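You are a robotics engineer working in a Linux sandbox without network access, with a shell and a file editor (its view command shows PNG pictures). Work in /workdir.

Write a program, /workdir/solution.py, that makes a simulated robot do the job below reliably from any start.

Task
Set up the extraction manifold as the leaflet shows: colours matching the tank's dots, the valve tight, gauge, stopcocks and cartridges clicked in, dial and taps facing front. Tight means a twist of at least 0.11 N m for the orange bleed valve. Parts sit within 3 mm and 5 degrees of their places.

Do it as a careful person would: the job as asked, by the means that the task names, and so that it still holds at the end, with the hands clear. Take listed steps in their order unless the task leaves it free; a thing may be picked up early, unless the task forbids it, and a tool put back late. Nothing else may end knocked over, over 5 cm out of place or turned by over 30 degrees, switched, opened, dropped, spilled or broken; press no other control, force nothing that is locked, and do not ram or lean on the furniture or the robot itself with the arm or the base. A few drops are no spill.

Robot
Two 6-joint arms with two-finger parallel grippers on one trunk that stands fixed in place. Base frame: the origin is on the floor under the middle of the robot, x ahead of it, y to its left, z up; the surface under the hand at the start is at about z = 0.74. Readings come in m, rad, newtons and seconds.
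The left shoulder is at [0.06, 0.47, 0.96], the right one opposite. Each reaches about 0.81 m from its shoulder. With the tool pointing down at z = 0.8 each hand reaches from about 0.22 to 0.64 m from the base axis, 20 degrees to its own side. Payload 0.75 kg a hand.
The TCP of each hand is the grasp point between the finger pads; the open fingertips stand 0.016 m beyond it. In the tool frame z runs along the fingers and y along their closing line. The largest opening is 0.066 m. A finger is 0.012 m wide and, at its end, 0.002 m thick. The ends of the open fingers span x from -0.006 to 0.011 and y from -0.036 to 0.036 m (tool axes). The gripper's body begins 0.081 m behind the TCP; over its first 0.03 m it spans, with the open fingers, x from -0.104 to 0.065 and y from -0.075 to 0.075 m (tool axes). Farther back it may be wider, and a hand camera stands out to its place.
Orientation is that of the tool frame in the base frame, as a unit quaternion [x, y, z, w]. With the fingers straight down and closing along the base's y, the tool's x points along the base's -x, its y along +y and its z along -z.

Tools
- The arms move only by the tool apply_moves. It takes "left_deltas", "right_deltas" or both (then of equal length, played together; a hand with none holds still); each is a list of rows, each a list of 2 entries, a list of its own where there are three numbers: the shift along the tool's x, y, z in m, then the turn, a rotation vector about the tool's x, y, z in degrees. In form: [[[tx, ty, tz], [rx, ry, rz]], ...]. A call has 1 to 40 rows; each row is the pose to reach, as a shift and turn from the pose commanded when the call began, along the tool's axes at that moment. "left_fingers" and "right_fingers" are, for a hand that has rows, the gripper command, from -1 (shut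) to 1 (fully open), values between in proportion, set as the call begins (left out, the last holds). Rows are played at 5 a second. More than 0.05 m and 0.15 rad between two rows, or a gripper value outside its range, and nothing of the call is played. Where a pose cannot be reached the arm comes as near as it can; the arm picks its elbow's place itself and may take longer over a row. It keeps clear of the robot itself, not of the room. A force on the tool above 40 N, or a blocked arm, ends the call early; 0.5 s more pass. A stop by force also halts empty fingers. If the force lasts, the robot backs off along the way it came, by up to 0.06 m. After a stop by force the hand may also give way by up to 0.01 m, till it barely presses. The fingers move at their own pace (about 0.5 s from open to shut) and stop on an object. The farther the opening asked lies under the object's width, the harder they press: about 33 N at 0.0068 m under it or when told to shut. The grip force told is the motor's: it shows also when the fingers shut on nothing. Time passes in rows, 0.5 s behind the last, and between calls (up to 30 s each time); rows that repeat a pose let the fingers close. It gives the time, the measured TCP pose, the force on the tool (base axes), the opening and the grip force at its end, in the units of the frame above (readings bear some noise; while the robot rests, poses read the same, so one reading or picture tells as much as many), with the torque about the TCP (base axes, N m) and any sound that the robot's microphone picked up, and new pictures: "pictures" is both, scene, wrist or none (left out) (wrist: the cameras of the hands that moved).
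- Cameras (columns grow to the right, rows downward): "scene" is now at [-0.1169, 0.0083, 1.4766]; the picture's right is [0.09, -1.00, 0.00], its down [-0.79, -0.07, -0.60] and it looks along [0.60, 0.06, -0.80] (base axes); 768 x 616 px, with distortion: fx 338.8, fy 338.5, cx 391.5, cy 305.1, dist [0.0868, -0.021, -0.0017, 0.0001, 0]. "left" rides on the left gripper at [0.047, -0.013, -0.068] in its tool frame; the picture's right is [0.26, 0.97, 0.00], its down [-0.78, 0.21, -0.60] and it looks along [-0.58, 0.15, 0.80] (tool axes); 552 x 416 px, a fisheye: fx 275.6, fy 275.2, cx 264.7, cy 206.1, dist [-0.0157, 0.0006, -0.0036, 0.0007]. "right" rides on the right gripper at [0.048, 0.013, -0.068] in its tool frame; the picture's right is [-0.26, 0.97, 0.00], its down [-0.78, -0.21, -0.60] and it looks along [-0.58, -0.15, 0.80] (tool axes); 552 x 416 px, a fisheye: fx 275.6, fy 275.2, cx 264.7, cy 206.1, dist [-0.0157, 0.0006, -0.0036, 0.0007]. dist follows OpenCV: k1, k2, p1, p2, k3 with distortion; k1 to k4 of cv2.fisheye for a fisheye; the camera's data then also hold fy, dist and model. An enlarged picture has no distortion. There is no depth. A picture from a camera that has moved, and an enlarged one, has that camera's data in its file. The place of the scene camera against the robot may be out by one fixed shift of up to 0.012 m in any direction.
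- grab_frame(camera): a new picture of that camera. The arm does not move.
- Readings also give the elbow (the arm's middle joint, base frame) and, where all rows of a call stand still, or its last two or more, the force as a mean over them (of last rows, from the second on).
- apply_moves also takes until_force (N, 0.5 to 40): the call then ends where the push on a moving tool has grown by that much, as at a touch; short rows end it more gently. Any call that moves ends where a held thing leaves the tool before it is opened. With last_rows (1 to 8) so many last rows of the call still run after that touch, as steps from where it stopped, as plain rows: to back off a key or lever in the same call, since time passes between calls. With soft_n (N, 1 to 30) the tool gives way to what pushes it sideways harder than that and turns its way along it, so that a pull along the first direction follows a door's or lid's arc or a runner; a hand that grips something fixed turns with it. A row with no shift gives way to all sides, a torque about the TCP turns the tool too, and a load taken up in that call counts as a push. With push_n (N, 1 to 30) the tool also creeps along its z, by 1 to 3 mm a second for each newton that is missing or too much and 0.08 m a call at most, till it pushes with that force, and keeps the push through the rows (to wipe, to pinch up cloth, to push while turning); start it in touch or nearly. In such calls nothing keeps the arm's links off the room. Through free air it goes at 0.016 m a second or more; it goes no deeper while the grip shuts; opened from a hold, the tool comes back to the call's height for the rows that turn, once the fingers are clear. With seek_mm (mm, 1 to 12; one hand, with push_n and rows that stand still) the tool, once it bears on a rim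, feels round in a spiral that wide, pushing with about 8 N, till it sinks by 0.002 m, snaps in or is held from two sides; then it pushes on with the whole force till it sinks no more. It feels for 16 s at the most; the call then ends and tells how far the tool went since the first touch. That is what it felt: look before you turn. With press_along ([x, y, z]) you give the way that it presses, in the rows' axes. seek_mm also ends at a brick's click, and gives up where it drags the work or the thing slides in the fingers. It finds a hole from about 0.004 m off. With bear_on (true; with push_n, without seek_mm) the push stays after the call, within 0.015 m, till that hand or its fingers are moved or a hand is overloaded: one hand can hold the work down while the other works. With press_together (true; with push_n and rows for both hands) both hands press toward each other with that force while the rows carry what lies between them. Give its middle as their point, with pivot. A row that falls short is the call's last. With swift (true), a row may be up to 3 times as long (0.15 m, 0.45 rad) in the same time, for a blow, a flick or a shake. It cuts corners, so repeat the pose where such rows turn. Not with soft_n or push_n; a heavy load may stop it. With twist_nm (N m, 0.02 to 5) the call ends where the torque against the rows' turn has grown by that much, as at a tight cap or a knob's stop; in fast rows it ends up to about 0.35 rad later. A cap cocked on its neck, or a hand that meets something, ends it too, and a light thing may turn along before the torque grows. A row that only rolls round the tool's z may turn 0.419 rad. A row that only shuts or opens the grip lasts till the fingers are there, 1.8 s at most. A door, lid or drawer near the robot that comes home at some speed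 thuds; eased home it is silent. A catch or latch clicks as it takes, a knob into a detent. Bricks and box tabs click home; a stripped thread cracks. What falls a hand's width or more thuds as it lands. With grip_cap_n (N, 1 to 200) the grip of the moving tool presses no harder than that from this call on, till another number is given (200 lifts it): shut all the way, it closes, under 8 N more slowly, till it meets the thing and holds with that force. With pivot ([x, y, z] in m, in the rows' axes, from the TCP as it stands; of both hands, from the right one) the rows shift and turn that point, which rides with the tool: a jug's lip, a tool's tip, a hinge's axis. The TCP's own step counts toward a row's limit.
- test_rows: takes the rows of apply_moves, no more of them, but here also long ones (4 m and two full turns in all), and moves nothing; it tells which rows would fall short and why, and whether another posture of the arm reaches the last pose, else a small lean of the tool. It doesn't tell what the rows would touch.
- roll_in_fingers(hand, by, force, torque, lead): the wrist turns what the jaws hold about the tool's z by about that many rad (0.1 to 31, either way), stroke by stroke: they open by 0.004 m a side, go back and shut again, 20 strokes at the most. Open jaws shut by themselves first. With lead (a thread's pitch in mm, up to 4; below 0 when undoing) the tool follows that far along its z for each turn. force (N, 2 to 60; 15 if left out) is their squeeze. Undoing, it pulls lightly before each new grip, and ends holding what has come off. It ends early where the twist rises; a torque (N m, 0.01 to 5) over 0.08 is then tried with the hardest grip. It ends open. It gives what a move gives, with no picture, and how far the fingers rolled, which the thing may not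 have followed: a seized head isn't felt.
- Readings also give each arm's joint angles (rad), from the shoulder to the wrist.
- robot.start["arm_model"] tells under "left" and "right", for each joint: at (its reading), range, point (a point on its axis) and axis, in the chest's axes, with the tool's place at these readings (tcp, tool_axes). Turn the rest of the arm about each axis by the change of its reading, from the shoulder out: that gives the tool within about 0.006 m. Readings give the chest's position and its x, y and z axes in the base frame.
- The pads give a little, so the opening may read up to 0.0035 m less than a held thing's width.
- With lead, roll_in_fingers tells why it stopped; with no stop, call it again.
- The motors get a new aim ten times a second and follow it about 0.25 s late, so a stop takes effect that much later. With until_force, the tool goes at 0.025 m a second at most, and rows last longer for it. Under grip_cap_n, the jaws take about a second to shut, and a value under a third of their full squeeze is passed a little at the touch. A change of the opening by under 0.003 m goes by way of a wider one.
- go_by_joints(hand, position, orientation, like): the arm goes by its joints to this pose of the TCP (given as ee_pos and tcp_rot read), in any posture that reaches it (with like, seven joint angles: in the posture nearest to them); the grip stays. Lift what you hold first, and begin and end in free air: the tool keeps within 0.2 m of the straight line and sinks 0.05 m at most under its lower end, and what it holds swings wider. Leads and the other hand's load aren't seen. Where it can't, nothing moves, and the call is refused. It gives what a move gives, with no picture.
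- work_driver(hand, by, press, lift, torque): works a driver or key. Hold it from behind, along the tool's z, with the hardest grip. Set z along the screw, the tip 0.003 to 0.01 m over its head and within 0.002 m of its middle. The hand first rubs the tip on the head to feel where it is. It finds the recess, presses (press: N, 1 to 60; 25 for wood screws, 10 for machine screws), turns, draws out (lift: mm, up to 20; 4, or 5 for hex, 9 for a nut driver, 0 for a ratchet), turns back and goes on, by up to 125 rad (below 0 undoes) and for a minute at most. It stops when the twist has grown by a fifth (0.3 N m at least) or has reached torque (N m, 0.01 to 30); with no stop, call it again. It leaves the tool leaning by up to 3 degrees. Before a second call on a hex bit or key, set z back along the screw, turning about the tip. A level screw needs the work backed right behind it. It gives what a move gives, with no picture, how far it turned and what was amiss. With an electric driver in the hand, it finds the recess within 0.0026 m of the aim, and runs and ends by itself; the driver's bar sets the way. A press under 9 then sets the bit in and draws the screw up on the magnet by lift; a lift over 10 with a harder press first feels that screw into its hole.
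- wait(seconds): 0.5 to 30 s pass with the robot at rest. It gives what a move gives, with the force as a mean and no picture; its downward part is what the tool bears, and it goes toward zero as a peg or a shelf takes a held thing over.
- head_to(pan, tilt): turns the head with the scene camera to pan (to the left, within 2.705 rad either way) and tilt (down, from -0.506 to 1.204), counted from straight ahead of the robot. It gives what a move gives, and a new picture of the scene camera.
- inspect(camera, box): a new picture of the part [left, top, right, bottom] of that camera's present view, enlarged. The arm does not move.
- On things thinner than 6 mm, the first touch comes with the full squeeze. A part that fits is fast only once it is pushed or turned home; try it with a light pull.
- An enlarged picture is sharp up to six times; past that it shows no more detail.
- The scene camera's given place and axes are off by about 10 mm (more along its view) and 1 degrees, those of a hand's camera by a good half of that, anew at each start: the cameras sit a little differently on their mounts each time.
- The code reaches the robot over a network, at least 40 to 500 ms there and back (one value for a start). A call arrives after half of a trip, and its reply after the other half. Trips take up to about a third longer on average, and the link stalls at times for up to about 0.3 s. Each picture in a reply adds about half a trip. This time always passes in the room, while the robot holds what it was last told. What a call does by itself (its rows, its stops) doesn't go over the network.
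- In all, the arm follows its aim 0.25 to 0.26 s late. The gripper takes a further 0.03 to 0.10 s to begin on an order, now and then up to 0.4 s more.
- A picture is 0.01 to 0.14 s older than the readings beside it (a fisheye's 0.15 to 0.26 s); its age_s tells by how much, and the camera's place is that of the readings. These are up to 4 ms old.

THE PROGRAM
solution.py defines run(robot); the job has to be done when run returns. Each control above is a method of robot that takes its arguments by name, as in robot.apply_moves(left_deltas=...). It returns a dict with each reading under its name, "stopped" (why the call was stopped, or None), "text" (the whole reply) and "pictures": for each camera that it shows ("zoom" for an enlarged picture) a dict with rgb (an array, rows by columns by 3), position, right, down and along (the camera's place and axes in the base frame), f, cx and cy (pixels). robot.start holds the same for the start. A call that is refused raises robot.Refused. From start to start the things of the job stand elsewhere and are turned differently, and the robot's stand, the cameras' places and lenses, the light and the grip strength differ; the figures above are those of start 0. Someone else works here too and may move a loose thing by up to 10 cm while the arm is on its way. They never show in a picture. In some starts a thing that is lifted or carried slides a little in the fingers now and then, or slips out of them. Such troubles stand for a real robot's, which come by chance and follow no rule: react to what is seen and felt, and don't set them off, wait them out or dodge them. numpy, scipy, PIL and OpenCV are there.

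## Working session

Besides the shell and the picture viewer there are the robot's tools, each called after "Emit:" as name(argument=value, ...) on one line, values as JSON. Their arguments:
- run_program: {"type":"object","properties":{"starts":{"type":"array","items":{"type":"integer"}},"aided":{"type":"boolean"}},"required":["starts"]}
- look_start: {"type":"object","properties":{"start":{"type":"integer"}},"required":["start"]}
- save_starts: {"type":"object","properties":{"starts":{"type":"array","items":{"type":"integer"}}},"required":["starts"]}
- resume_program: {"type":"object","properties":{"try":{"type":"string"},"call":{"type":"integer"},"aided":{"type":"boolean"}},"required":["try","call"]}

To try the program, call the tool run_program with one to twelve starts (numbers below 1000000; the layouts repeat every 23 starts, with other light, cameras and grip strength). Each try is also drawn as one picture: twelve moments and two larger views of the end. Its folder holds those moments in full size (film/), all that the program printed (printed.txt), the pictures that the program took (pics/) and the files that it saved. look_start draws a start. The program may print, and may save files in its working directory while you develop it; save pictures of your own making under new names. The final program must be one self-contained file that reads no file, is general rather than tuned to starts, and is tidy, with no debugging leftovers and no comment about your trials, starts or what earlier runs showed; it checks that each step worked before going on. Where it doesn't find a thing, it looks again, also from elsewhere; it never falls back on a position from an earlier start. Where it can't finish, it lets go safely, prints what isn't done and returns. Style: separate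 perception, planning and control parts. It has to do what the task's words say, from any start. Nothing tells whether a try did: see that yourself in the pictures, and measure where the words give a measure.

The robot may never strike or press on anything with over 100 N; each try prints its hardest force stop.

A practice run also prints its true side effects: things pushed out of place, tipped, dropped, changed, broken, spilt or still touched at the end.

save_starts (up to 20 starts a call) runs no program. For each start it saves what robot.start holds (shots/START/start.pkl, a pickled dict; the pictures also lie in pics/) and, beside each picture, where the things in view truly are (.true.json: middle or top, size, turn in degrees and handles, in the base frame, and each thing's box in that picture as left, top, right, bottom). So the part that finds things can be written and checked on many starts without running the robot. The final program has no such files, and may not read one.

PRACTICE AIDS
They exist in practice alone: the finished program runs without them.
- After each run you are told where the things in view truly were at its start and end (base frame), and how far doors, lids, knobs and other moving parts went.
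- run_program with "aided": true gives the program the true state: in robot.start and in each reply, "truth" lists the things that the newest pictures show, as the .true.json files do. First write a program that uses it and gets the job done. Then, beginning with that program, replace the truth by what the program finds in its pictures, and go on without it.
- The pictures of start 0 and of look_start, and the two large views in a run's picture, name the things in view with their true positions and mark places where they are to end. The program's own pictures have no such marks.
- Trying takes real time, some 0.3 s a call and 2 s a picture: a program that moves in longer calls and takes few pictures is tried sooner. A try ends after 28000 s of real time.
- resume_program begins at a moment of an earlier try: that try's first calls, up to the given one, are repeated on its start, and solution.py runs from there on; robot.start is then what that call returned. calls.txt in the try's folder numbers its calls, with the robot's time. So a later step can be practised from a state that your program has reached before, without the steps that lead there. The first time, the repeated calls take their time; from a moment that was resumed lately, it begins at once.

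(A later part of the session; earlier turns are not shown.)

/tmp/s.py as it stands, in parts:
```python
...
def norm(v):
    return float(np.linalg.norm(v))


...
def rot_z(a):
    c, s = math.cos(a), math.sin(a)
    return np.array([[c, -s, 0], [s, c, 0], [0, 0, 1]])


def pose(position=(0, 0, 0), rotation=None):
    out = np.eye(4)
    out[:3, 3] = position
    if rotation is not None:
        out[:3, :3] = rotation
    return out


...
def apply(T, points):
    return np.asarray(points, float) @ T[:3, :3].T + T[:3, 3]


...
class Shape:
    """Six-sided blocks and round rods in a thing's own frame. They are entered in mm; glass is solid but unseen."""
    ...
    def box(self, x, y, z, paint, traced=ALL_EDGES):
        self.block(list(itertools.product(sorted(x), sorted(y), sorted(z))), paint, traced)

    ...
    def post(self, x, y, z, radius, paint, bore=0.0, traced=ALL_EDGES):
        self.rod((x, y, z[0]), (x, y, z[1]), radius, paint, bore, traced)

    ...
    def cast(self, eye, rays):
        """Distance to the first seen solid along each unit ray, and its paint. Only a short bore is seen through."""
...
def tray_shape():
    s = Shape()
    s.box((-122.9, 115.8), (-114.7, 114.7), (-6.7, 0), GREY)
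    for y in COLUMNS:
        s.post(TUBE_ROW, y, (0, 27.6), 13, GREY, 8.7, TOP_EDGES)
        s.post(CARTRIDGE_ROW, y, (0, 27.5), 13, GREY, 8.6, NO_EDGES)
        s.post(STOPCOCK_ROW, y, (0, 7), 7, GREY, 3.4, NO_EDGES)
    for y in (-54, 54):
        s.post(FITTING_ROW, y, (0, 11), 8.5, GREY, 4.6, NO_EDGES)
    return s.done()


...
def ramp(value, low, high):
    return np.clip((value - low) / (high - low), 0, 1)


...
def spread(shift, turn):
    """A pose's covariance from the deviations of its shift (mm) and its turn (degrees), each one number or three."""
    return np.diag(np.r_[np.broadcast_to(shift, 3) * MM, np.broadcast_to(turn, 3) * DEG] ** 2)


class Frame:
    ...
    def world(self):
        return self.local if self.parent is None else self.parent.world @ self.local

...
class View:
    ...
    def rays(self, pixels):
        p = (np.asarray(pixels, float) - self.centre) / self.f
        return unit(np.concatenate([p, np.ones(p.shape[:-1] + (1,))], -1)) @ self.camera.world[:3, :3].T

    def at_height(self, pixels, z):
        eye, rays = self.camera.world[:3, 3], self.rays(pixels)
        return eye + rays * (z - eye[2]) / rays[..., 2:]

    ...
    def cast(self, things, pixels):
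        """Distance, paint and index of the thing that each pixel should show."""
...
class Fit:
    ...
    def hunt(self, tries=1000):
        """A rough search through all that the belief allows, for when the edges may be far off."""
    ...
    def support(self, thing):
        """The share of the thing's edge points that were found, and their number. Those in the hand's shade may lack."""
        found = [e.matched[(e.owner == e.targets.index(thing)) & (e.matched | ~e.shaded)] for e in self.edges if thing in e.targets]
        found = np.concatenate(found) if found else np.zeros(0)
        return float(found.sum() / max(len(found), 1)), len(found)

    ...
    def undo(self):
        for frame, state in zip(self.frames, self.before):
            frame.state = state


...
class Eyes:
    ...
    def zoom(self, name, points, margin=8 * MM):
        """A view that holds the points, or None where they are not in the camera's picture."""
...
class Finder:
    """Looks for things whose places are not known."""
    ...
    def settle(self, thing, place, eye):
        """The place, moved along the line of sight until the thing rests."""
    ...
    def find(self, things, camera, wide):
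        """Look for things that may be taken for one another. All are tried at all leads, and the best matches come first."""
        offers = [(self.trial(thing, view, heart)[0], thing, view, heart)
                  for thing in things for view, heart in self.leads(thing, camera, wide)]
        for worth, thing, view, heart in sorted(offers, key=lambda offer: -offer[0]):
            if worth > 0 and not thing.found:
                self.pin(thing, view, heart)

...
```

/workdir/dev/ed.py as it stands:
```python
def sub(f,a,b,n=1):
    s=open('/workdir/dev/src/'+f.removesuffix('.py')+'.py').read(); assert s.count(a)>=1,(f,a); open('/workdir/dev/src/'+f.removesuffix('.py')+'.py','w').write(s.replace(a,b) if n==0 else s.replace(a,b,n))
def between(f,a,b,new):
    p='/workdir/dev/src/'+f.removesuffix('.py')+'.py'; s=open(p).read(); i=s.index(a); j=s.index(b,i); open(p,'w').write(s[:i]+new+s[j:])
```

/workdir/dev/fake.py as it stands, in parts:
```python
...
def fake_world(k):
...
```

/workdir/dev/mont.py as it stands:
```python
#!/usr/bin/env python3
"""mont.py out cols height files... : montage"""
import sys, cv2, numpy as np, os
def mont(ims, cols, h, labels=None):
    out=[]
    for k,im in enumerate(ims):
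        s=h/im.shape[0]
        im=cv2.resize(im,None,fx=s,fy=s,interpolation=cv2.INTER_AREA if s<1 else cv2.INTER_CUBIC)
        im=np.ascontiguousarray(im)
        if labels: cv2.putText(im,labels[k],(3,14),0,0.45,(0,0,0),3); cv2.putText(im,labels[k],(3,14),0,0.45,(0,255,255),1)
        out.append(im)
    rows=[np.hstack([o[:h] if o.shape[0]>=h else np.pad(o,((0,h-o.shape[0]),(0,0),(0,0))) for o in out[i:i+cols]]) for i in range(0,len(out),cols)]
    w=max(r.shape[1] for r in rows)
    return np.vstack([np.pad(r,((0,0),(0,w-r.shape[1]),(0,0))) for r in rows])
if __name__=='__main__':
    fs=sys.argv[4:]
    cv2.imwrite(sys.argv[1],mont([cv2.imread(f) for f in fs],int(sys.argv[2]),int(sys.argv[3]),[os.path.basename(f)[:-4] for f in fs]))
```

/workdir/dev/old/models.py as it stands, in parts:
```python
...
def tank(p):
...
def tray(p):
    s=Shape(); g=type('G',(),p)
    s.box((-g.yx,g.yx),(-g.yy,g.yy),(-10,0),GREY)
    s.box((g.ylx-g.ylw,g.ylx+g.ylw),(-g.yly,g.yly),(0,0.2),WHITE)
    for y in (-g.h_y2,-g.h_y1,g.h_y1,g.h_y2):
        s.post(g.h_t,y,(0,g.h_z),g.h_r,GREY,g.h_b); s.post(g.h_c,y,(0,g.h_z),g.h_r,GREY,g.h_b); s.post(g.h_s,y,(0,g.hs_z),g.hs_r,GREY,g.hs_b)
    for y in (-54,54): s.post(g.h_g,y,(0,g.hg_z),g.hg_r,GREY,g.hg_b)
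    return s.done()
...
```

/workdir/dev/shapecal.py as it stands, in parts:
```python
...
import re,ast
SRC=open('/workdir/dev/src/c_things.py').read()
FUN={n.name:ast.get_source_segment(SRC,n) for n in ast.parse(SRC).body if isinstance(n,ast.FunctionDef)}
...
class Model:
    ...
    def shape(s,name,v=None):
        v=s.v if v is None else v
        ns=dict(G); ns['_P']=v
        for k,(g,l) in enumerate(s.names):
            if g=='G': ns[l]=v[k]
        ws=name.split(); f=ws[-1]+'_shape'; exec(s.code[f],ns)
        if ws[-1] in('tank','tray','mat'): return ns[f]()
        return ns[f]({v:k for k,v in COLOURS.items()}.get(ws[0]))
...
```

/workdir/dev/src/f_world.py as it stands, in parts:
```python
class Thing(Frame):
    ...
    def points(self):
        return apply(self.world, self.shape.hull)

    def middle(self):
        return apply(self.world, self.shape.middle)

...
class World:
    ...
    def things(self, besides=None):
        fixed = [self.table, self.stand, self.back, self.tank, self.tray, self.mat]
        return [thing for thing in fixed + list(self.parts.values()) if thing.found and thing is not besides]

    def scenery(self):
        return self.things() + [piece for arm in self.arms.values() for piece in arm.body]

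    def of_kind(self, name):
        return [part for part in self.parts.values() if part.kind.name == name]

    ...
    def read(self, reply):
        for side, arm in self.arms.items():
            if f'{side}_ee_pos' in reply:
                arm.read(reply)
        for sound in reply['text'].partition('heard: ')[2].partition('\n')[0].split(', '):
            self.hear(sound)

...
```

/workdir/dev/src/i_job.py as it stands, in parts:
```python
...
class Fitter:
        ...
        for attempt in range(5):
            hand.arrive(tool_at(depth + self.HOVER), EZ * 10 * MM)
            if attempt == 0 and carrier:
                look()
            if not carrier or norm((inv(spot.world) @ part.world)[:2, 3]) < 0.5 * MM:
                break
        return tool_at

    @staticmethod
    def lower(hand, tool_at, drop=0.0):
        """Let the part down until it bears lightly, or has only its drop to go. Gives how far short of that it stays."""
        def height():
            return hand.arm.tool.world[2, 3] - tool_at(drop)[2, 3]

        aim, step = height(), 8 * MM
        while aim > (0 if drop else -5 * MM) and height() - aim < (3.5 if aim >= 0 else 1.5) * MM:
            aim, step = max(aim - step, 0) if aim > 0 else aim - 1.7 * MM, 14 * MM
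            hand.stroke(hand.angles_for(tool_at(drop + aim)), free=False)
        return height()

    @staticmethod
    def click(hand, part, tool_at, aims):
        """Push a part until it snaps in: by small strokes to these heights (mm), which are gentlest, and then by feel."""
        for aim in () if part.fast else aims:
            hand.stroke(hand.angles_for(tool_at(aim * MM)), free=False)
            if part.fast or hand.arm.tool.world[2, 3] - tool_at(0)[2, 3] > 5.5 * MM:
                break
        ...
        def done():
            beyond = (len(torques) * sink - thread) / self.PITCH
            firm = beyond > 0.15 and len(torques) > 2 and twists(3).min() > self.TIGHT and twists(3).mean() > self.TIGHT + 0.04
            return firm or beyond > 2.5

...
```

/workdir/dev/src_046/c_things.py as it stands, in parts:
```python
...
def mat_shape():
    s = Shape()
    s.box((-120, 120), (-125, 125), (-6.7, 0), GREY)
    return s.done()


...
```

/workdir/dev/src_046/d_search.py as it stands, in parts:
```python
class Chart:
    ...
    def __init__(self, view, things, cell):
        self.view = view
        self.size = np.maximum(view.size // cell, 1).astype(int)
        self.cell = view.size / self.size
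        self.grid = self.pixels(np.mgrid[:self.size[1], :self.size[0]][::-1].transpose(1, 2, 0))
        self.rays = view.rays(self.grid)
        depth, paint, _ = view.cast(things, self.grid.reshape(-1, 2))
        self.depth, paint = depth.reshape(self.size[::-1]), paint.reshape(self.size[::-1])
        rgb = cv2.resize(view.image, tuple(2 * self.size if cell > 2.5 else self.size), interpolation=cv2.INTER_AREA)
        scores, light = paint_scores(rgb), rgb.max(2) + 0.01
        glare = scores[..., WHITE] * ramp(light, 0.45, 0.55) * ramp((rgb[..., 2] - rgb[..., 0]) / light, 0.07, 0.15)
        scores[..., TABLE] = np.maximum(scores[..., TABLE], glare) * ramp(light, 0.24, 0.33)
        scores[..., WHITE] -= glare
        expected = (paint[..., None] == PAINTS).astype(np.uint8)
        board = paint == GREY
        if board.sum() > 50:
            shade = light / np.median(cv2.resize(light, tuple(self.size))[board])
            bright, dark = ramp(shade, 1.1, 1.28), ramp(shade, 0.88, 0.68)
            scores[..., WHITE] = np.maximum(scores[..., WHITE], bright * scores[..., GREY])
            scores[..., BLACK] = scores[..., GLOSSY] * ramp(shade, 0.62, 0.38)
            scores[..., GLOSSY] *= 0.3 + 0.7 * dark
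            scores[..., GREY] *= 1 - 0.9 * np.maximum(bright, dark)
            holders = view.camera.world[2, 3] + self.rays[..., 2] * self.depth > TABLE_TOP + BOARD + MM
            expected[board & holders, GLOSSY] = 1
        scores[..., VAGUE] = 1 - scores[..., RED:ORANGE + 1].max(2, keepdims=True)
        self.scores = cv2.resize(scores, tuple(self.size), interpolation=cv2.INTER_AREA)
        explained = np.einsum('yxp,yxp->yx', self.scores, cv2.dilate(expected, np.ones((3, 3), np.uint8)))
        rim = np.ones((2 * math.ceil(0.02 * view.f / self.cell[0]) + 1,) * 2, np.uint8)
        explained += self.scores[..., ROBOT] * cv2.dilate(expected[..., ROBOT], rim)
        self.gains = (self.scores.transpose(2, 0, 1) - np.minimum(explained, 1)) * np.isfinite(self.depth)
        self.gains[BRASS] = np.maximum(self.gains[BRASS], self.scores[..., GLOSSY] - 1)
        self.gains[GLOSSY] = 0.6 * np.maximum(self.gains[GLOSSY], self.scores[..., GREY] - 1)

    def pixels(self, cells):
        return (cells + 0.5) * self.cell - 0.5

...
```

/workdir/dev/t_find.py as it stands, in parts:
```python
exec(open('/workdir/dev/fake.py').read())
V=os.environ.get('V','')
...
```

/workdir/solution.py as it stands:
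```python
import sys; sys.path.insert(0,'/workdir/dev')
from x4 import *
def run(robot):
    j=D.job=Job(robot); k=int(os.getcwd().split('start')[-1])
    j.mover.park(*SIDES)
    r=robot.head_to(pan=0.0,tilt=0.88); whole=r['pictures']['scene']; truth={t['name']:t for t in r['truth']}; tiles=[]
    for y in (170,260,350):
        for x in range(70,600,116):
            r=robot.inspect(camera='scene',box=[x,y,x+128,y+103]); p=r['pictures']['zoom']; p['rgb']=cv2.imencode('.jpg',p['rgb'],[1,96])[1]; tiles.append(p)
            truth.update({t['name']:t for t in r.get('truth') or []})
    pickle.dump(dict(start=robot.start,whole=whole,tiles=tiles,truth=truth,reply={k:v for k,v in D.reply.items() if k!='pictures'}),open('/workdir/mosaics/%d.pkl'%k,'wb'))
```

View /tmp/m.png

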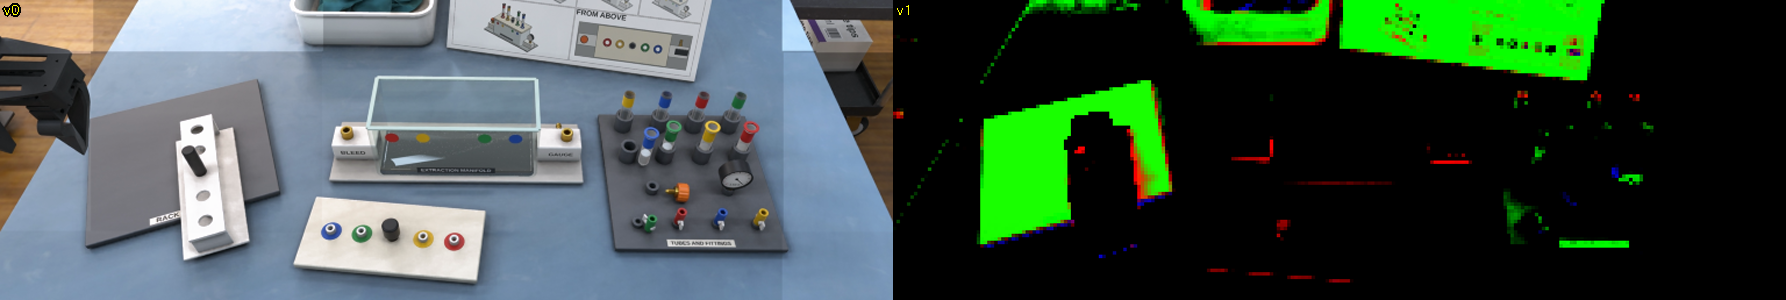

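```bash
cd /workdir; sed -n 150,424p dev/src/d_fit.py
```

```text
        gain = self.cov @ sway.T @ np.linalg.inv(sway @ self.cov @ sway.T + noise)
        for each, step in zip(self.frames, (gain @ step_between(place, wanted)).reshape(-1, 6)):
            each.nudge(step)
        self.cov = self.cov - gain @ sway @ self.cov
        self.cov = (self.cov + self.cov.T) / 2


class View:
    """An enlarged picture (these have no distortion) and the frame of the camera that took it."""

    TABLE_COLOUR = np.array([0.44, 0.53, 0.62])

    def __init__(self, picture, camera, balance=1.0):
        rgb = picture['rgb'] / 255
        burnt = ramp(rgb.min(2, keepdims=True), 0.85, 0.98)
        self.image = ((1 - burnt) * rgb * balance + burnt * max(np.max(balance), 0.8)).astype(np.float32)
        self.f, self.centre = picture['f'], np.array([picture['cx'], picture['cy']]) - 0.5
        self.size = np.array(self.image.shape[1::-1])
        self.camera = camera
        self._blurred, self._scores = {}, {}

    def crop(self, points, margin):
        """Keep only what lies within the margin round the points."""
        pixels = self.project(points)
        pad = 20 + self.f * margin / np.linalg.norm(points - self.camera.world[:3, 3], axis=1).min()
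        low = np.clip(pixels.min(0) - pad, 0, self.size - 16).astype(int)
        high = np.clip(pixels.max(0) + pad, low + 16, self.size).astype(int)
        self.image, self.centre, self.size = self.image[low[1]:high[1], low[0]:high[0]].copy(), self.centre - low, high - low
        return self

    def project(self, points):
        p = apply(inv(self.camera.world), points)
        return self.centre + self.f * p[..., :2] / np.maximum(p[..., 2:], 1e-6)

    def rays(self, pixels):
        p = (np.asarray(pixels, float) - self.centre) / self.f
        return unit(np.concatenate([p, np.ones(p.shape[:-1] + (1,))], -1)) @ self.camera.world[:3, :3].T

    def at_height(self, pixels, z):
        eye, rays = self.camera.world[:3, 3], self.rays(pixels)
        return eye + rays * (z - eye[2]) / rays[..., 2:]

    def holds(self, pixels, margin=0):
        return ((pixels >= margin) & (pixels <= self.size - 1 - margin)).all(-1)

    def colours(self, pixels, blur):
        blur = round(blur * 2) / 2
        if blur not in self._blurred:
            self._blurred[blur] = cv2.GaussianBlur(self.image, (0, 0), max(blur, 0.6))
        if pixels is None:
            return self._blurred[blur]
        return cv2.remap(self._blurred[blur], pixels.astype(np.float32), None, cv2.INTER_LINEAR,
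                         borderMode=cv2.BORDER_REPLICATE)

    def balance(self, things):
        """The gain for each channel that gives the table its known colour."""
        pixels = np.mgrid[:self.size[0]:8, :self.size[1]:8].reshape(2, -1).T
        x, y, _ = self.at_height(pixels, TABLE_TOP).T
        pixels = pixels[(self.cast(things, pixels)[1] == TABLE) & (x > 0.3) & (x < 0.8) & (np.abs(y) < 0.5)]
        rgb = self.image[pixels[:, 1], pixels[:, 0]]
        if len(rgb) < 200:
            return np.ones(3)
        blueness = rgb[:, 2] - rgb[:, 0]
        return np.clip(self.TABLE_COLOUR / np.median(rgb[blueness >= np.median(blueness)], axis=0), 0.6, 1.6)

    def paints_within(self, radius):
        """Coarse maps of where each paint is near, followed by maps of where something else is near."""
        cell = max(1, round(radius / 2))
        fine = max(1, min(cell, 2))
        if fine not in self._scores:
            self._scores[fine] = paint_scores(cv2.resize(self.colours(None, 0.6), None, fx=1 / fine, fy=1 / fine,
                                                         interpolation=cv2.INTER_AREA))
        scores = np.dstack([self._scores[fine], 1 - self._scores[fine]])
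        scores = cv2.dilate(scores, np.ones((math.ceil(cell / fine),) * 2, np.uint8))
        scores = cv2.resize(scores, None, fx=fine / cell, fy=fine / cell, interpolation=cv2.INTER_NEAREST_EXACT)
        scores = cv2.GaussianBlur(cv2.dilate(scores, np.ones((3, 3), np.uint8)), (3, 3), 0)
        return cell, np.pad(scores, ((1, 1), (1, 1), (0, 0)), constant_values=0.2)

    def cast(self, things, pixels):
        """Distance, paint and index of the thing that each pixel should show."""
        eye, rays = self.camera.world[:3, 3], self.rays(pixels)
        depth, paint, owner = np.full(len(rays), np.inf), np.full(len(rays), UNKNOWN), np.full(len(rays), -1)
        for k, thing in enumerate(things):
            T = inv(thing.world)
            own_eye, own_rays = apply(T, eye), rays @ T[:3, :3].T
            way = thing.shape.middle - own_eye
            near = np.flatnonzero(way @ way - np.maximum(own_rays @ way, 0) ** 2 < thing.shape.reach ** 2)
            if len(near):
                t, p = thing.shape.cast(own_eye, own_rays[near])
                front = t < depth[near]
                near = near[front]
                depth[near], paint[near], owner[near] = t[front], p[front], k
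        return depth, paint, owner


class Edges:
    """The edge points of some things that a view should show, with the paints at their two sides."""

    SLACK = 1.4

    def __init__(self, view, targets, things, spacing=9):
        self.view, self.targets = view, targets
        C = view.camera.world
        eye = C[:3, 3]
        found = []
        for k, thing in enumerate(targets):
            T = thing.world
            own, along = thing.shape.outline(apply(inv(T), eye), spacing / view.f)
            found.append(np.column_stack([own, apply(T, own), along @ T[:3, :3].T, np.full(len(own), k)]))
        found = np.vstack(found)
        index = np.flatnonzero(((found[:, 3:6] - eye) @ C[:3, 2] > 0.02) & view.holds(view.project(found[:, 3:6]), 4))
        own, points, along, owner = np.hsplit(found[index], [3, 6, 9])
        pixels = view.project(points)
        normals = unit(view.project(points + along * 1e-5) - pixels)[:, ::-1] * [1, -1]
        distance = np.linalg.norm(points - eye, axis=1)
        gap = np.clip(0.35 * MM * view.f / distance, 1.5, 4)[:, None]
        depth, paint, _ = view.cast(things, np.vstack([pixels, pixels + gap * normals, pixels - gap * normals]))
        depth, paint = depth.reshape(3, -1), paint.reshape(3, -1)
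        clear = (depth[0] > distance - 0.4 * MM) & (depth[1:].min(0) > distance - 2 * MM - 6 * gap[:, 0] * distance / view.f)
        keep = clear & (paint[1] != paint[2]) & ~np.isin(paint[1:], VAGUE).all(0)
        self.index, self.own, self.owner = index[keep], own[keep], owner[keep, 0].astype(int)
        self.points, self.pixels, self.normals = points[keep], pixels[keep], normals[keep]
        self.paints, self.scale = paint[1:, keep], view.f / distance[keep]

    def __len__(self):
        return len(self.points)

    def search(self, reach):
        """Look along the normals, so many pixels far, for the three likeliest edges at each point."""
        step = max(0.7, reach / 14)
        side = max(2, round(2.1 / step))
        n = math.ceil(reach / step) + side
        line = self.pixels[:, None] + self.normals[:, None] * (np.arange(-n, n + 1) * step)[None, :, None]
        across = self.normals[:, None, ::-1] * [1.5, -1.5]
        rgb = sum(self.view.colours(line + s * across, 0.6 * step) for s in (-1, 0, 1)) / 3
        change = np.linalg.norm(rgb[:, 2:] - rgb[:, :-2], axis=2)
        level = rgb[:, 1:-1].max(2)
        self.shaded = (self.paints == ROBOT).any(0) & (level.max(1) < 0.25)
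        strict, mild, rows = paint_scores(rgb), paint_scores(rgb, self.SLACK), np.arange(len(self))
        first, second = (np.where(np.isin(own, VAGUE)[:, None], 1 - 0.8 * strict[rows, :, other], mild[rows, :, own])
                         for own, other in (self.paints, self.paints[::-1]))
        before, here, after = (change[:, side - 1 + k:change.shape[1] - side + 1 + k] for k in (-1, 0, 1))
        worth = (ramp(here / (0.15 + level[:, side - 1:level.shape[1] - side + 1]), 0.02, 0.2)
                 * (0.03 + first[:, 2 * side:]) * (0.15 + second[:, :-2 * side])
                 * (here > before) * (here >= after) * self.view.holds(line[:, side:-side], 2))
        worth = worth * np.sqrt(here / (here.max(1, keepdims=True) + 1e-6))
        best = np.argsort(-worth, axis=1)[:, :3]
        before, here, after, self.worth = (np.take_along_axis(v, best, 1) for v in (before, here, after, worth))
        fine = np.clip(0.5 * (before - after) / np.minimum(before - 2 * here + after, -1e-9), -0.5, 0.5)
        self.offsets = (best - (n - side) + fine) * step

    def likeness(self, places, radius):
        """For each set of places of the points: how many find their two paints within the radius."""
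        cell, maps = self.view.paints_within(radius)
        vague = np.isin(self.paints, VAGUE)
        wanted = np.where(vague, self.paints[::-1] + len(PAINTS), self.paints)
        found = 1
        for side, sign in enumerate((1, -1)):
            at = ((places + sign * 0.8 * radius * self.normals + 0.5) / cell + 1).astype(np.int32)
            found = found * maps[np.clip(at[..., 1], 0, maps.shape[0] - 1), np.clip(at[..., 0], 0, maps.shape[1] - 1), wanted[side]]
        return found.sum(-1)

    def slopes(self, frames, way=None):
        """How far each point moves along its normal (or another way in the picture) for a step of each frame."""
        C = self.view.camera.world
        p = apply(inv(C), self.points)
        way = self.normals if way is None else np.broadcast_to(way, self.normals.shape)
        pull = np.column_stack([way, -(way * p[:, :2]).sum(1) / p[:, 2]])
        pull = (pull * self.view.f / p[:, 2:]) @ C[:3, :3].T
        columns = []
        for frame in frames:
            T = frame.world
            sign = np.array([t.rides_on(frame) for t in self.targets], float)[self.owner] - self.view.camera.rides_on(frame)
            own = pull @ T[:3, :3]
            columns.append(sign[:, None] * np.hstack([own, np.cross(apply(inv(T), self.points), own)]) @ frame.gain())
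        return np.hstack(columns)


class Fit:
    """Moves the unsure frames until the shapes' edges lie on the edges in the pictures. Ends with keep or undo.

    A sighting is a view and the things to trace in it; any of the things given besides may hide them.
    """

    ALIKE = 5.0

    def __init__(self, belief, sightings, things):
        self.belief, self.sightings, self.things = belief, sightings, things
        carriers = {f for view, targets in sightings for end in [view.camera] + targets for f in end.line()}
        self.frames = [f for f in belief.frames if f in carriers]
        self.before = self.after = [f.state for f in self.frames]
        rows = belief.rows(self.frames)
        self.cov = belief.cov[np.ix_(rows, rows)]
        self.prior = self.info = np.linalg.inv(self.cov)
        self.step, self.edges = np.zeros(len(rows)), []

    def _trace(self, spacing):
        return [e for e in (Edges(view, targets, self.things, spacing) for view, targets in self.sightings) if len(e) > 3]

    def _nudge(self, step):
        self.step = self.step + step
        for frame, own in zip(self.frames, step.reshape(-1, 6)):
            frame.nudge(own)
        self.after = [f.state for f in self.frames]

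    def hunt(self, tries=1000):
        """A rough search through all that the belief allows, for when the edges may be far off."""
        edges = self._trace(14)
        if not edges:
            return self
        root = np.linalg.cholesky(self.cov)
        slopes = [np.stack([e.slopes(self.frames, way) for way in np.eye(2)], 1) @ root for e in edges]
        flat = np.concatenate(slopes).reshape(-1, len(root))
        sizes, ways = np.linalg.eigh(flat.T @ flat / len(flat))
        ways = ways[:, sizes > min(0.25, 0.5 * sizes[-1])]
        slopes = [s @ ways for s in slopes]
        ranges = [math.sqrt(np.median((s ** 2).sum((1, 2)))) for s in slopes]
        rng, best, width = np.random.default_rng(0), np.zeros((1, ways.shape[1])), 1.0
        while width * max(ranges) > 5:
            draws = best[rng.integers(len(best), size=tries)] + width * rng.normal(size=(tries, best.shape[1]))
            draws = np.vstack([best, draws])
            score = -0.0015 * len(flat) * (draws ** 2).sum(1)
            for e, s, r in zip(edges, slopes, ranges):
                places = e.pixels + (draws @ s.reshape(-1, best.shape[1]).T).reshape(len(draws), -1, 2)
                score = score + e.likeness(places, max(3.0, 0.3 * width * r))
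            best = draws[np.argsort(-score)[:12]]
            width, tries = width * 0.55, 400
        self._nudge(root @ ways @ best[0])
        return self

    def run(self, reaches=(14, 9, 5, 4)):
        """One round for each reach: how many pixels an edge may lie from where it is expected."""
        for reach in reaches:
            self.edges = self._trace(9)
            if self.edges:
                self._round(reach)
        return self

    def _round(self, reach):
        for e in self.edges:
            e.search(reach)
        J = np.vstack([e.slopes(self.frames) for e in self.edges])
        offsets, worth, scale = (np.concatenate([getattr(e, n) for e in self.edges]) for n in ('offsets', 'worth', 'scale'))
        noise = np.hypot(max(0.45, reach / 20), 0.1 * MM * scale)
        step = np.zeros(len(self.step))
        for share in (0.6, 0.4, 0.25, 0.15, 0.1, 0.05, 0, 0):
            width = np.hypot(share * reach, 1.5 * noise)
            near = worth * np.exp(-0.5 * ((offsets - (J @ step)[:, None]) / width[:, None]) ** 2)
            total = near.sum(1)
            weight = total / (total + 0.12) / (self.ALIKE * (noise ** 2 + (0.2 * share * reach) ** 2))
            aim = (near * offsets).sum(1) / (total + 1e-12)
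            self.info = self.prior + J.T @ (J * weight[:, None])
            step = np.linalg.solve(self.info, J.T @ (weight * aim) - self.prior @ self.step)
        self._nudge(step)
        for e, t in zip(self.edges, np.split(total, np.cumsum([len(e) for e in self.edges])[:-1])):
            e.matched = t > 0.12

    def support(self, thing):
        """The share of the thing's edge points that were found, and their number. Those in the hand's shade may lack."""
        found = [e.matched[(e.owner == e.targets.index(thing)) & (e.matched | ~e.shaded)] for e in self.edges if thing in e.targets]
        found = np.concatenate(found) if found else np.zeros(0)
        return float(found.sum() / max(len(found), 1)), len(found)

    def surprise(self):
        """By how many deviations the frames had to move."""
        return math.sqrt(self.step @ self.prior @ self.step)

    def keep(self):
        for frame, state in zip(self.frames, self.after):
            frame.state = state
        self.belief.learn(self.frames, self.step, np.linalg.inv(self.info))

    def undo(self):
        for frame, state in zip(self.frames, self.before):
            frame.state = state
```

```bash
cd /workdir; export OPENBLAS_NUM_THREADS=1; PYTHONPATH=dev python3 - <<'E'
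from ed import *
sub('d_search','''        depth, paint, _ = view.cast(things, self.grid.reshape(-1, 2))
        self.depth, paint = depth.reshape(self.size[::-1]), paint.reshape(self.size[::-1])
''','''        self.depth, paint, owner = (each.reshape(self.size[::-1]) for each in view.cast(things, self.grid.reshape(-1, 2)))
''')
between('d_search','        board = paint == GREY\n','        scores[..., VAGUE] = 1 -','''        for k in np.flatnonzero(np.bincount(owner[paint == GREY]) > 50):
            board = (owner == k) & (paint == GREY)
            near = np.linalg.norm(view.at_height(self.grid, TABLE_TOP) - things[k].middle(), axis=2) < 0.3
            near = cv2.resize(near.astype(np.uint8), light.shape[::-1]) > 0
            scores[near] = self.by_shade(scores[near], light[near] / np.median(cv2.resize(light, tuple(self.size))[board]))
            holders = view.camera.world[2, 3] + self.rays[..., 2] * self.depth > TABLE_TOP + BOARD + MM
            expected[board & holders, GLOSSY] = 1
''')
sub('d_search','''    def pixels(self, cells):''','''    @staticmethod
    def by_shade(scores, shade):
        """Round a grey board, white and black are told by how much lighter or darker than the board they are."""
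        bright, dark = ramp(shade, 1.1, 1.28), ramp(shade, 0.88, 0.68)
        scores[:, WHITE] = np.maximum(scores[:, WHITE], bright * scores[:, GREY])
        scores[:, BLACK] = scores[:, GLOSSY] * ramp(shade, 0.62, 0.38)
        scores[:, GLOSSY] *= 0.3 + 0.7 * dark
        scores[:, GREY] *= 1 - 0.9 * np.maximum(bright, dark)
        return scores

    def pixels(self, cells):''')
E
(python3 dev/t_find.py 76 78 47 53 2 > /tmp/a.txt 2>&1 &  python3 dev/t_find.py 102 79 0 5 31 > /tmp/b.txt 2>&1; wait); cat /tmp/a.txt /tmp/b.txt
```

```text
== 76 85s pics 20 bias [39. -8. -1.] tank 0.99 tray 0.78 mat 0.93 min sup 0.59 gauge [498.   0.   0.   0. 498.]
== 78 78s pics 23 bias [12. -7. -1.] tank 0.98 tray 0.76 mat 0.84 min sup 0.76 gauge [343.   0.   0.   0. 343.]
== 47 78s pics 18 bias [11. -5. -1.] tank 0.97 tray 0.73 mat 0.64 min sup 0.76 gauge [463.   0.   0. 463.]
== 53 82s pics 19 bias [ 26. -14.  -1.] tank 0.98 tray 0.79 mat 0.90 min sup 0.64 gauge [620.   0.   0.   0. 620.]
== 2 82s pics 21 bias [-3. -7. -0.] tank 0.98 tray 0.84 mat 0.82 min sup 0.69 gauge [776. 776.]
   gauge err [-6.  0.  1.] tilt 61/63 dyaw -91 0.95 [776. 776.]
== 102 91s pics 20 bias [20. 12. -1.] tank 0.97 tray 0.67 mat 0.77 min sup 0.73 gauge [504.   0.   0.   0. 504.]
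== 79 89s pics 25 bias [ -9. -13.  -1.] tank 0.98 tray 0.77 mat 0.77 min sup 0.76 gauge [506. 506.]
== 0 81s pics 21 bias [33. -5. -0.] tank 0.89 tray 0.80 mat 0.82 min sup 0.82 gauge [525.   0.   0.  60. 525.]
== 5 82s pics 16 bias [ 47. -19.  -1.] tank 0.89 tray 0.64 mat 0.55 min sup 0.74 gauge [  0. 479. 479.]
   rack err [ 53. -12.  -5.] tilt 1/0 dyaw -1 0.90 [18560.     0. 18560.]
   lid err [ 52. -16.  -2.] tilt 1/0 dyaw -0 0.98 [31377.     0.     0. 31377.]
== 31 81s pics 24 bias [30. 11. -1.] tank 0.90 tray 0.69 mat 0.95 min sup 0.68 gauge [  0. 580.   0.   0. 580.]
```

```bash
cd /workdir; for d in runs/046_* runs/044_* runs/043_*; do echo -n "$(basename $d) "; grep -m1 SURVEY $d/log.txt | cut -c1-60 | tr '\n' ' '; sed 's/\[ */[/g; s/  */ /g' $d/log.txt | grep " tank " | grep -v SURVEY | head -2 | sed 's/.* \(ok\|FAIL\) /\1 /; s/\[.*//' | tr '\n' '|'; echo; done
```

```text
046_start102 SURVEY call 27 tank [ 0.547 -0.029  0.74 ] lost ['mat', 'lid ok 1/1 l tank 90/184 f54 s1.6 |ok 1/1 l tank 87/250 f66 s2.1 |
046_start103 SURVEY call 20 tank [ 0.588 -0.113  0.741] lost [] lying [] ok 1/1 l tank 96/184 f95 s2.0 |ok 1/1 l tank 92/264 f78 s2.5 |
046_start70 SURVEY call 19 tank [ 0.535 -0.088  0.741] lost [] lying [] ok 1/1 l tank 98/173 f96 s1.1 |ok 1/1 l tank 92/243 f80 s1.5 |
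046_start72 SURVEY call 23 tank [ 0.5   -0.081  0.741] lost [] lying [] ok 1/1 l tank 96/177 f80 s1.7 |ok 1/1 l tank 91/243 f73 s1.0 |
046_start73 SURVEY call 22 tank [0.582 0.017 0.741] lost [] lying ['yell ok 2/2 l tank 95/201 f78 s3.9 |ok 1/1 l tank 97/240 f68 s2.5 |
046_start75 SURVEY call 24 tank [0.515 0.053 0.741] lost [] lying [] ok 1/1 l tank 97/186 f80 s3.4 |ok 1/1 l tank 96/228 f68 s2.4 |
046_start76 SURVEY call 25 tank [0.493 0.055 0.741] lost ['mat', 'gauge' ok 1/1 l tank 98/181 f77 s0.7 |ok 1/1 l tank 91/248 f72 s1.2 |
046_start78 SURVEY call 30 tank [0.547 0.006 0.741] lost ['mat', 'gauge' ok 1/1 l tank 98/186 valve 60/25 f90 s3.0 |ok 1/1 l tank 92/243 valve 0/0 f74 s4.1 |
044_start49 SURVEY call 31 tank [ 0.506 -0.082  0.741] lost [] lying [] ok 1/1 l tank 96/187 f79 s1.7 |ok 1/1 l tank 92/266 f80 s1.6 |
044_start53 SURVEY call 34 tank [0.524 0.049 0.741] lost ['green cartrid ok 1/1 l tank 95/203 f88 s5.3 |ok 1/1 l tank 94/248 f74 s3.2 |
044_start56 SURVEY call 34 tank [ 0.535 -0.061  0.741] lost [] lying ['g ok 1/1 l tank 96/182 f92 s1.8 |ok 1/1 l tank 95/273 f74 s2.2 |
044_start80 SURVEY call 42 tank [ 0.606 -0.112  0.741] lost ['mat', 'lid ok 1/1 l tank 94/187 f77 s2.5 |ok 1/1 l tank 88/233 f76 s2.2 |
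043_start46 SURVEY call 33 tank [0.486 0.06  0.74 ] lost ['mat'] lying [ ok 1/1 l tank 95/184 f86 s2.2 |ok 1/1 l tank 95/248 f73 s1.9 |
043_start48 SURVEY call 33 tank [0.555 0.113 0.741] lost [] lying ['valv ok 1/1 l tank 96/184 f82 s2.8 |ok 1/1 l tank 87/247 f74 s1.3 |
043_start51 SURVEY call 34 tank [ 0.6   -0.042  0.741] lost [] lying ['b ok 1/1 l tank 90/182 f97 s4.7 |ok 1/1 l tank 92/248 f75 s2.3 |
043_start54 SURVEY call 32 tank [ 0.554 -0.057  0.741] lost [] lying ['r ok 1/1 l tank 97/188 f76 s3.2 |ok 1/1 l tank 93/254 f71 s1.5 |
043_start55 SURVEY call 35 tank [0.565 0.015 0.741] lost [] lying ['gree ok 1/1 l tank 98/198 f88 s4.6 |ok 1/1 l tank 93/244 f68 s1.5 |
043_start57 SURVEY call 42 tank [ 0.618 -0.077  0.74 ] lost ['mat', 'gau ok 1/1 l tank 96/196 f97 s2.6 |ok 1/1 l tank 91/244 f75 s1.4 |
```

```bash
cd /workdir; export OPENBLAS_NUM_THREADS=1; cat > dev/t_mat.py <<'E'
"""Size of the mat as seen from the scene camera once tank, lid and tray are fitted."""
exec(open('/workdir/dev/fake.py').read())
for k in map(int,sys.argv[1:]):
    r,w=fake_world(k); F=Finder(w); out=[]
    F.find([w.tank],'scene',w.eyes.zoom('scene',F.FIELD)); w.back.found=True; out.append(w.tank.world[0,3])
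    wide=w.eyes.zoom('scene',w.tank.world[:3, 3] + [[-0.22, -0.56, 0], [-0.22, 0.56, 0], [0.25, 0, 0.08]])
    for grp in (w.of_kind('lid'),w.of_kind('rack'),[w.tray]): F.find(grp,'scene',wide); out.append(w.tank.world[0,3])
    cov=w.belief.cov.copy(); states={f:f.state.copy() for f in w.belief.frames}
    F.find([w.mat],'scene',wide); out.append(w.tank.world[0,3]); rel=inv(w.camera.world)@w.mat.world
    print(k,'tank x after tank,lid,rack,tray,mat',np.round(out,3))
    for f,s in states.items(): f.state=s
    n=len(cov); w.belief.cov[:]=0; w.belief.cov[:n,:n]=cov*1e-4; w.belief.cov[n:,n:]=np.eye(6)
    place=w.camera.world@rel; place=pose([*place[:2,3],TABLE_TOP+BOARD+w.mat.shape.low[2]],rot_z(math.atan2(place[1,0],place[0,0])))
    place=F.settle(w.mat,w.camera.world@rel,w.camera.world[:3,3]); place[:3,:3]=rot_z(math.atan2(place[1,0],place[0,0]))
    view=w.eyes.zoom('scene',apply(place,w.mat.shape.hull),.03); res=[]
    for a in (116,118,120,122,124):
        for b in (121,123,125,127,129):
            s=Shape(); s.box((-a,a),(-b,b),(-6.7,0),GREY); w.mat.shape=s.done(); w.put(w.mat,place,spread((8,8,.05),(.02,.02,2)))
            f=Fit(w.belief,[(view,[w.mat])],w.scenery()).hunt(500).run(); res.append((round(f.support(w.mat)[0],2),a,b)); f.undo()
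    print('   ',sorted(res)[::-1][:4],flush=True)
E
(python3 dev/t_mat.py 76 53 > /tmp/a.txt 2>&1 &  python3 dev/t_mat.py 0 5 > /tmp/b.txt 2>&1; wait); cat /tmp/a.txt /tmp/b.txt
```

```text
76 tank x after tank,lid,rack,tray,mat [0.48  0.48  0.481 0.494 0.519]
    [(0.94, 116, 123), (0.92, 116, 125), (0.92, 116, 121), (0.82, 116, 127)]
53 tank x after tank,lid,rack,tray,mat [0.482 0.481 0.482 0.494 0.517]
    [(0.88, 116, 121), (0.85, 116, 125), (0.85, 116, 123), (0.72, 116, 127)]
0 tank x after tank,lid,rack,tray,mat [0.488 0.487 0.487 0.502 0.519]
    [(0.97, 118, 123), (0.8, 118, 121), (0.79, 118, 125), (0.78, 118, 127)]
5 tank x after tank,lid,rack,tray,mat [0.604 0.604 0.605 0.621 0.628]
    [(0.85, 118, 123), (0.76, 118, 121), (0.74, 118, 125), (0.72, 120, 125)]
```

```bash
cd /workdir; export OPENBLAS_NUM_THREADS=1; PYTHONPATH=dev python3 - <<'E'
from ed import *
sub('c_things','s.box((-120, 120), (-125, 125), (-6.7, 0), GREY)','s.box((-117, 117), (-123, 123), (-6.7, 0), GREY)')
E
cat > dev/t_tray.py <<'E'
exec(open('/workdir/dev/fake.py').read())
for k in map(int,sys.argv[1:]):
    r,w=fake_world(k); F=Finder(w)
    F.find([w.tank],'scene',w.eyes.zoom('scene',F.FIELD)); w.back.found=True
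    wide=w.eyes.zoom('scene',w.tank.world[:3, 3] + [[-0.22, -0.56, 0], [-0.22, 0.56, 0], [0.25, 0, 0.08]])
    for grp in (w.of_kind('lid'),w.of_kind('rack')): F.find(grp,'scene',wide)
    w.belief.cov*=1e-4; F.find([w.tray],'scene',wide); place=w.tray.world.copy()
    view=w.eyes.zoom('scene',w.tray.points(),.03); res=[]
    for lo in (-124.5,-123,-121.5,-120):
      for hi in (113,114.5,116,117.5):
        for b in (113,114.7,116):
            s=Shape(); s.box((lo,hi),(-b,b),(-6.7,0),GREY)
            for y in COLUMNS: s.post(TUBE_ROW, y, (0, 27.6), 13, GREY, 8.7, TOP_EDGES)
            w.tray.shape=s.done(); w.put(w.tray,place,spread((3,3,.05),(.02,.02,1)))
            f=Fit(w.belief,[(view,[w.tray])],w.scenery()).run(); res.append((round(f.support(w.tray)[0],2),lo,hi,b)); f.undo()
    print(k,sorted(res)[::-1][:5],flush=True)
E
(python3 dev/t_tray.py 76 53 > /tmp/a.txt 2>&1 &  python3 dev/t_tray.py 0 5 > /tmp/b.txt 2>&1; wait); cat /tmp/a.txt /tmp/b.txt
```

```text
76 [(0.8, -121.5, 117.5, 114.7), (0.79, -121.5, 116, 114.7), (0.72, -123, 114.5, 114.7), (0.71, -121.5, 113, 114.7), (0.71, -123, 116, 114.7)]
53 [(0.8, -121.5, 117.5, 114.7), (0.76, -121.5, 116, 114.7), (0.71, -120, 117.5, 114.7), (0.71, -121.5, 117.5, 116), (0.71, -121.5, 116, 116)]
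0 [(0.85, -121.5, 117.5, 114.7), (0.81, -121.5, 116, 114.7), (0.76, -121.5, 117.5, 116), (0.75, -123, 114.5, 114.7), (0.74, -123, 116, 114.7)]
5 [(0.73, -123, 116, 114.7), (0.72, -121.5, 116, 114.7), (0.72, -123, 114.5, 114.7), (0.71, -124.5, 116, 114.7), (0.7, -123, 113, 114.7)]
```

```bash
cd /workdir; PYTHONPATH=dev python3 - <<'E'
from ed import *
sub('c_things','s.box((-122.9, 115.8), (-114.7, 114.7), (-6.7, 0), GREY)','s.box((-122.2, 116.4), (-114.7, 114.7), (-6.7, 0), GREY)')
E
rm -rf dev/src/__pycache__; cp -r dev/src dev/src_048; dev/build /tmp/s.py; python3 -m pyflakes /tmp/s.py 2>&1 | head; dev/build stub; cat solution.py; df -h /workdir | tail -1
```

```text
2676 /tmp/s.py
12 lines over 130, longest 139
python3.13: No module named pyflakes
import sys; sys.path.insert(0,'/workdir/dev')
from x4 import *
def run(robot):
    D.views=True; go(robot)
/dev/vda        252G   14G   68G  17% /
```

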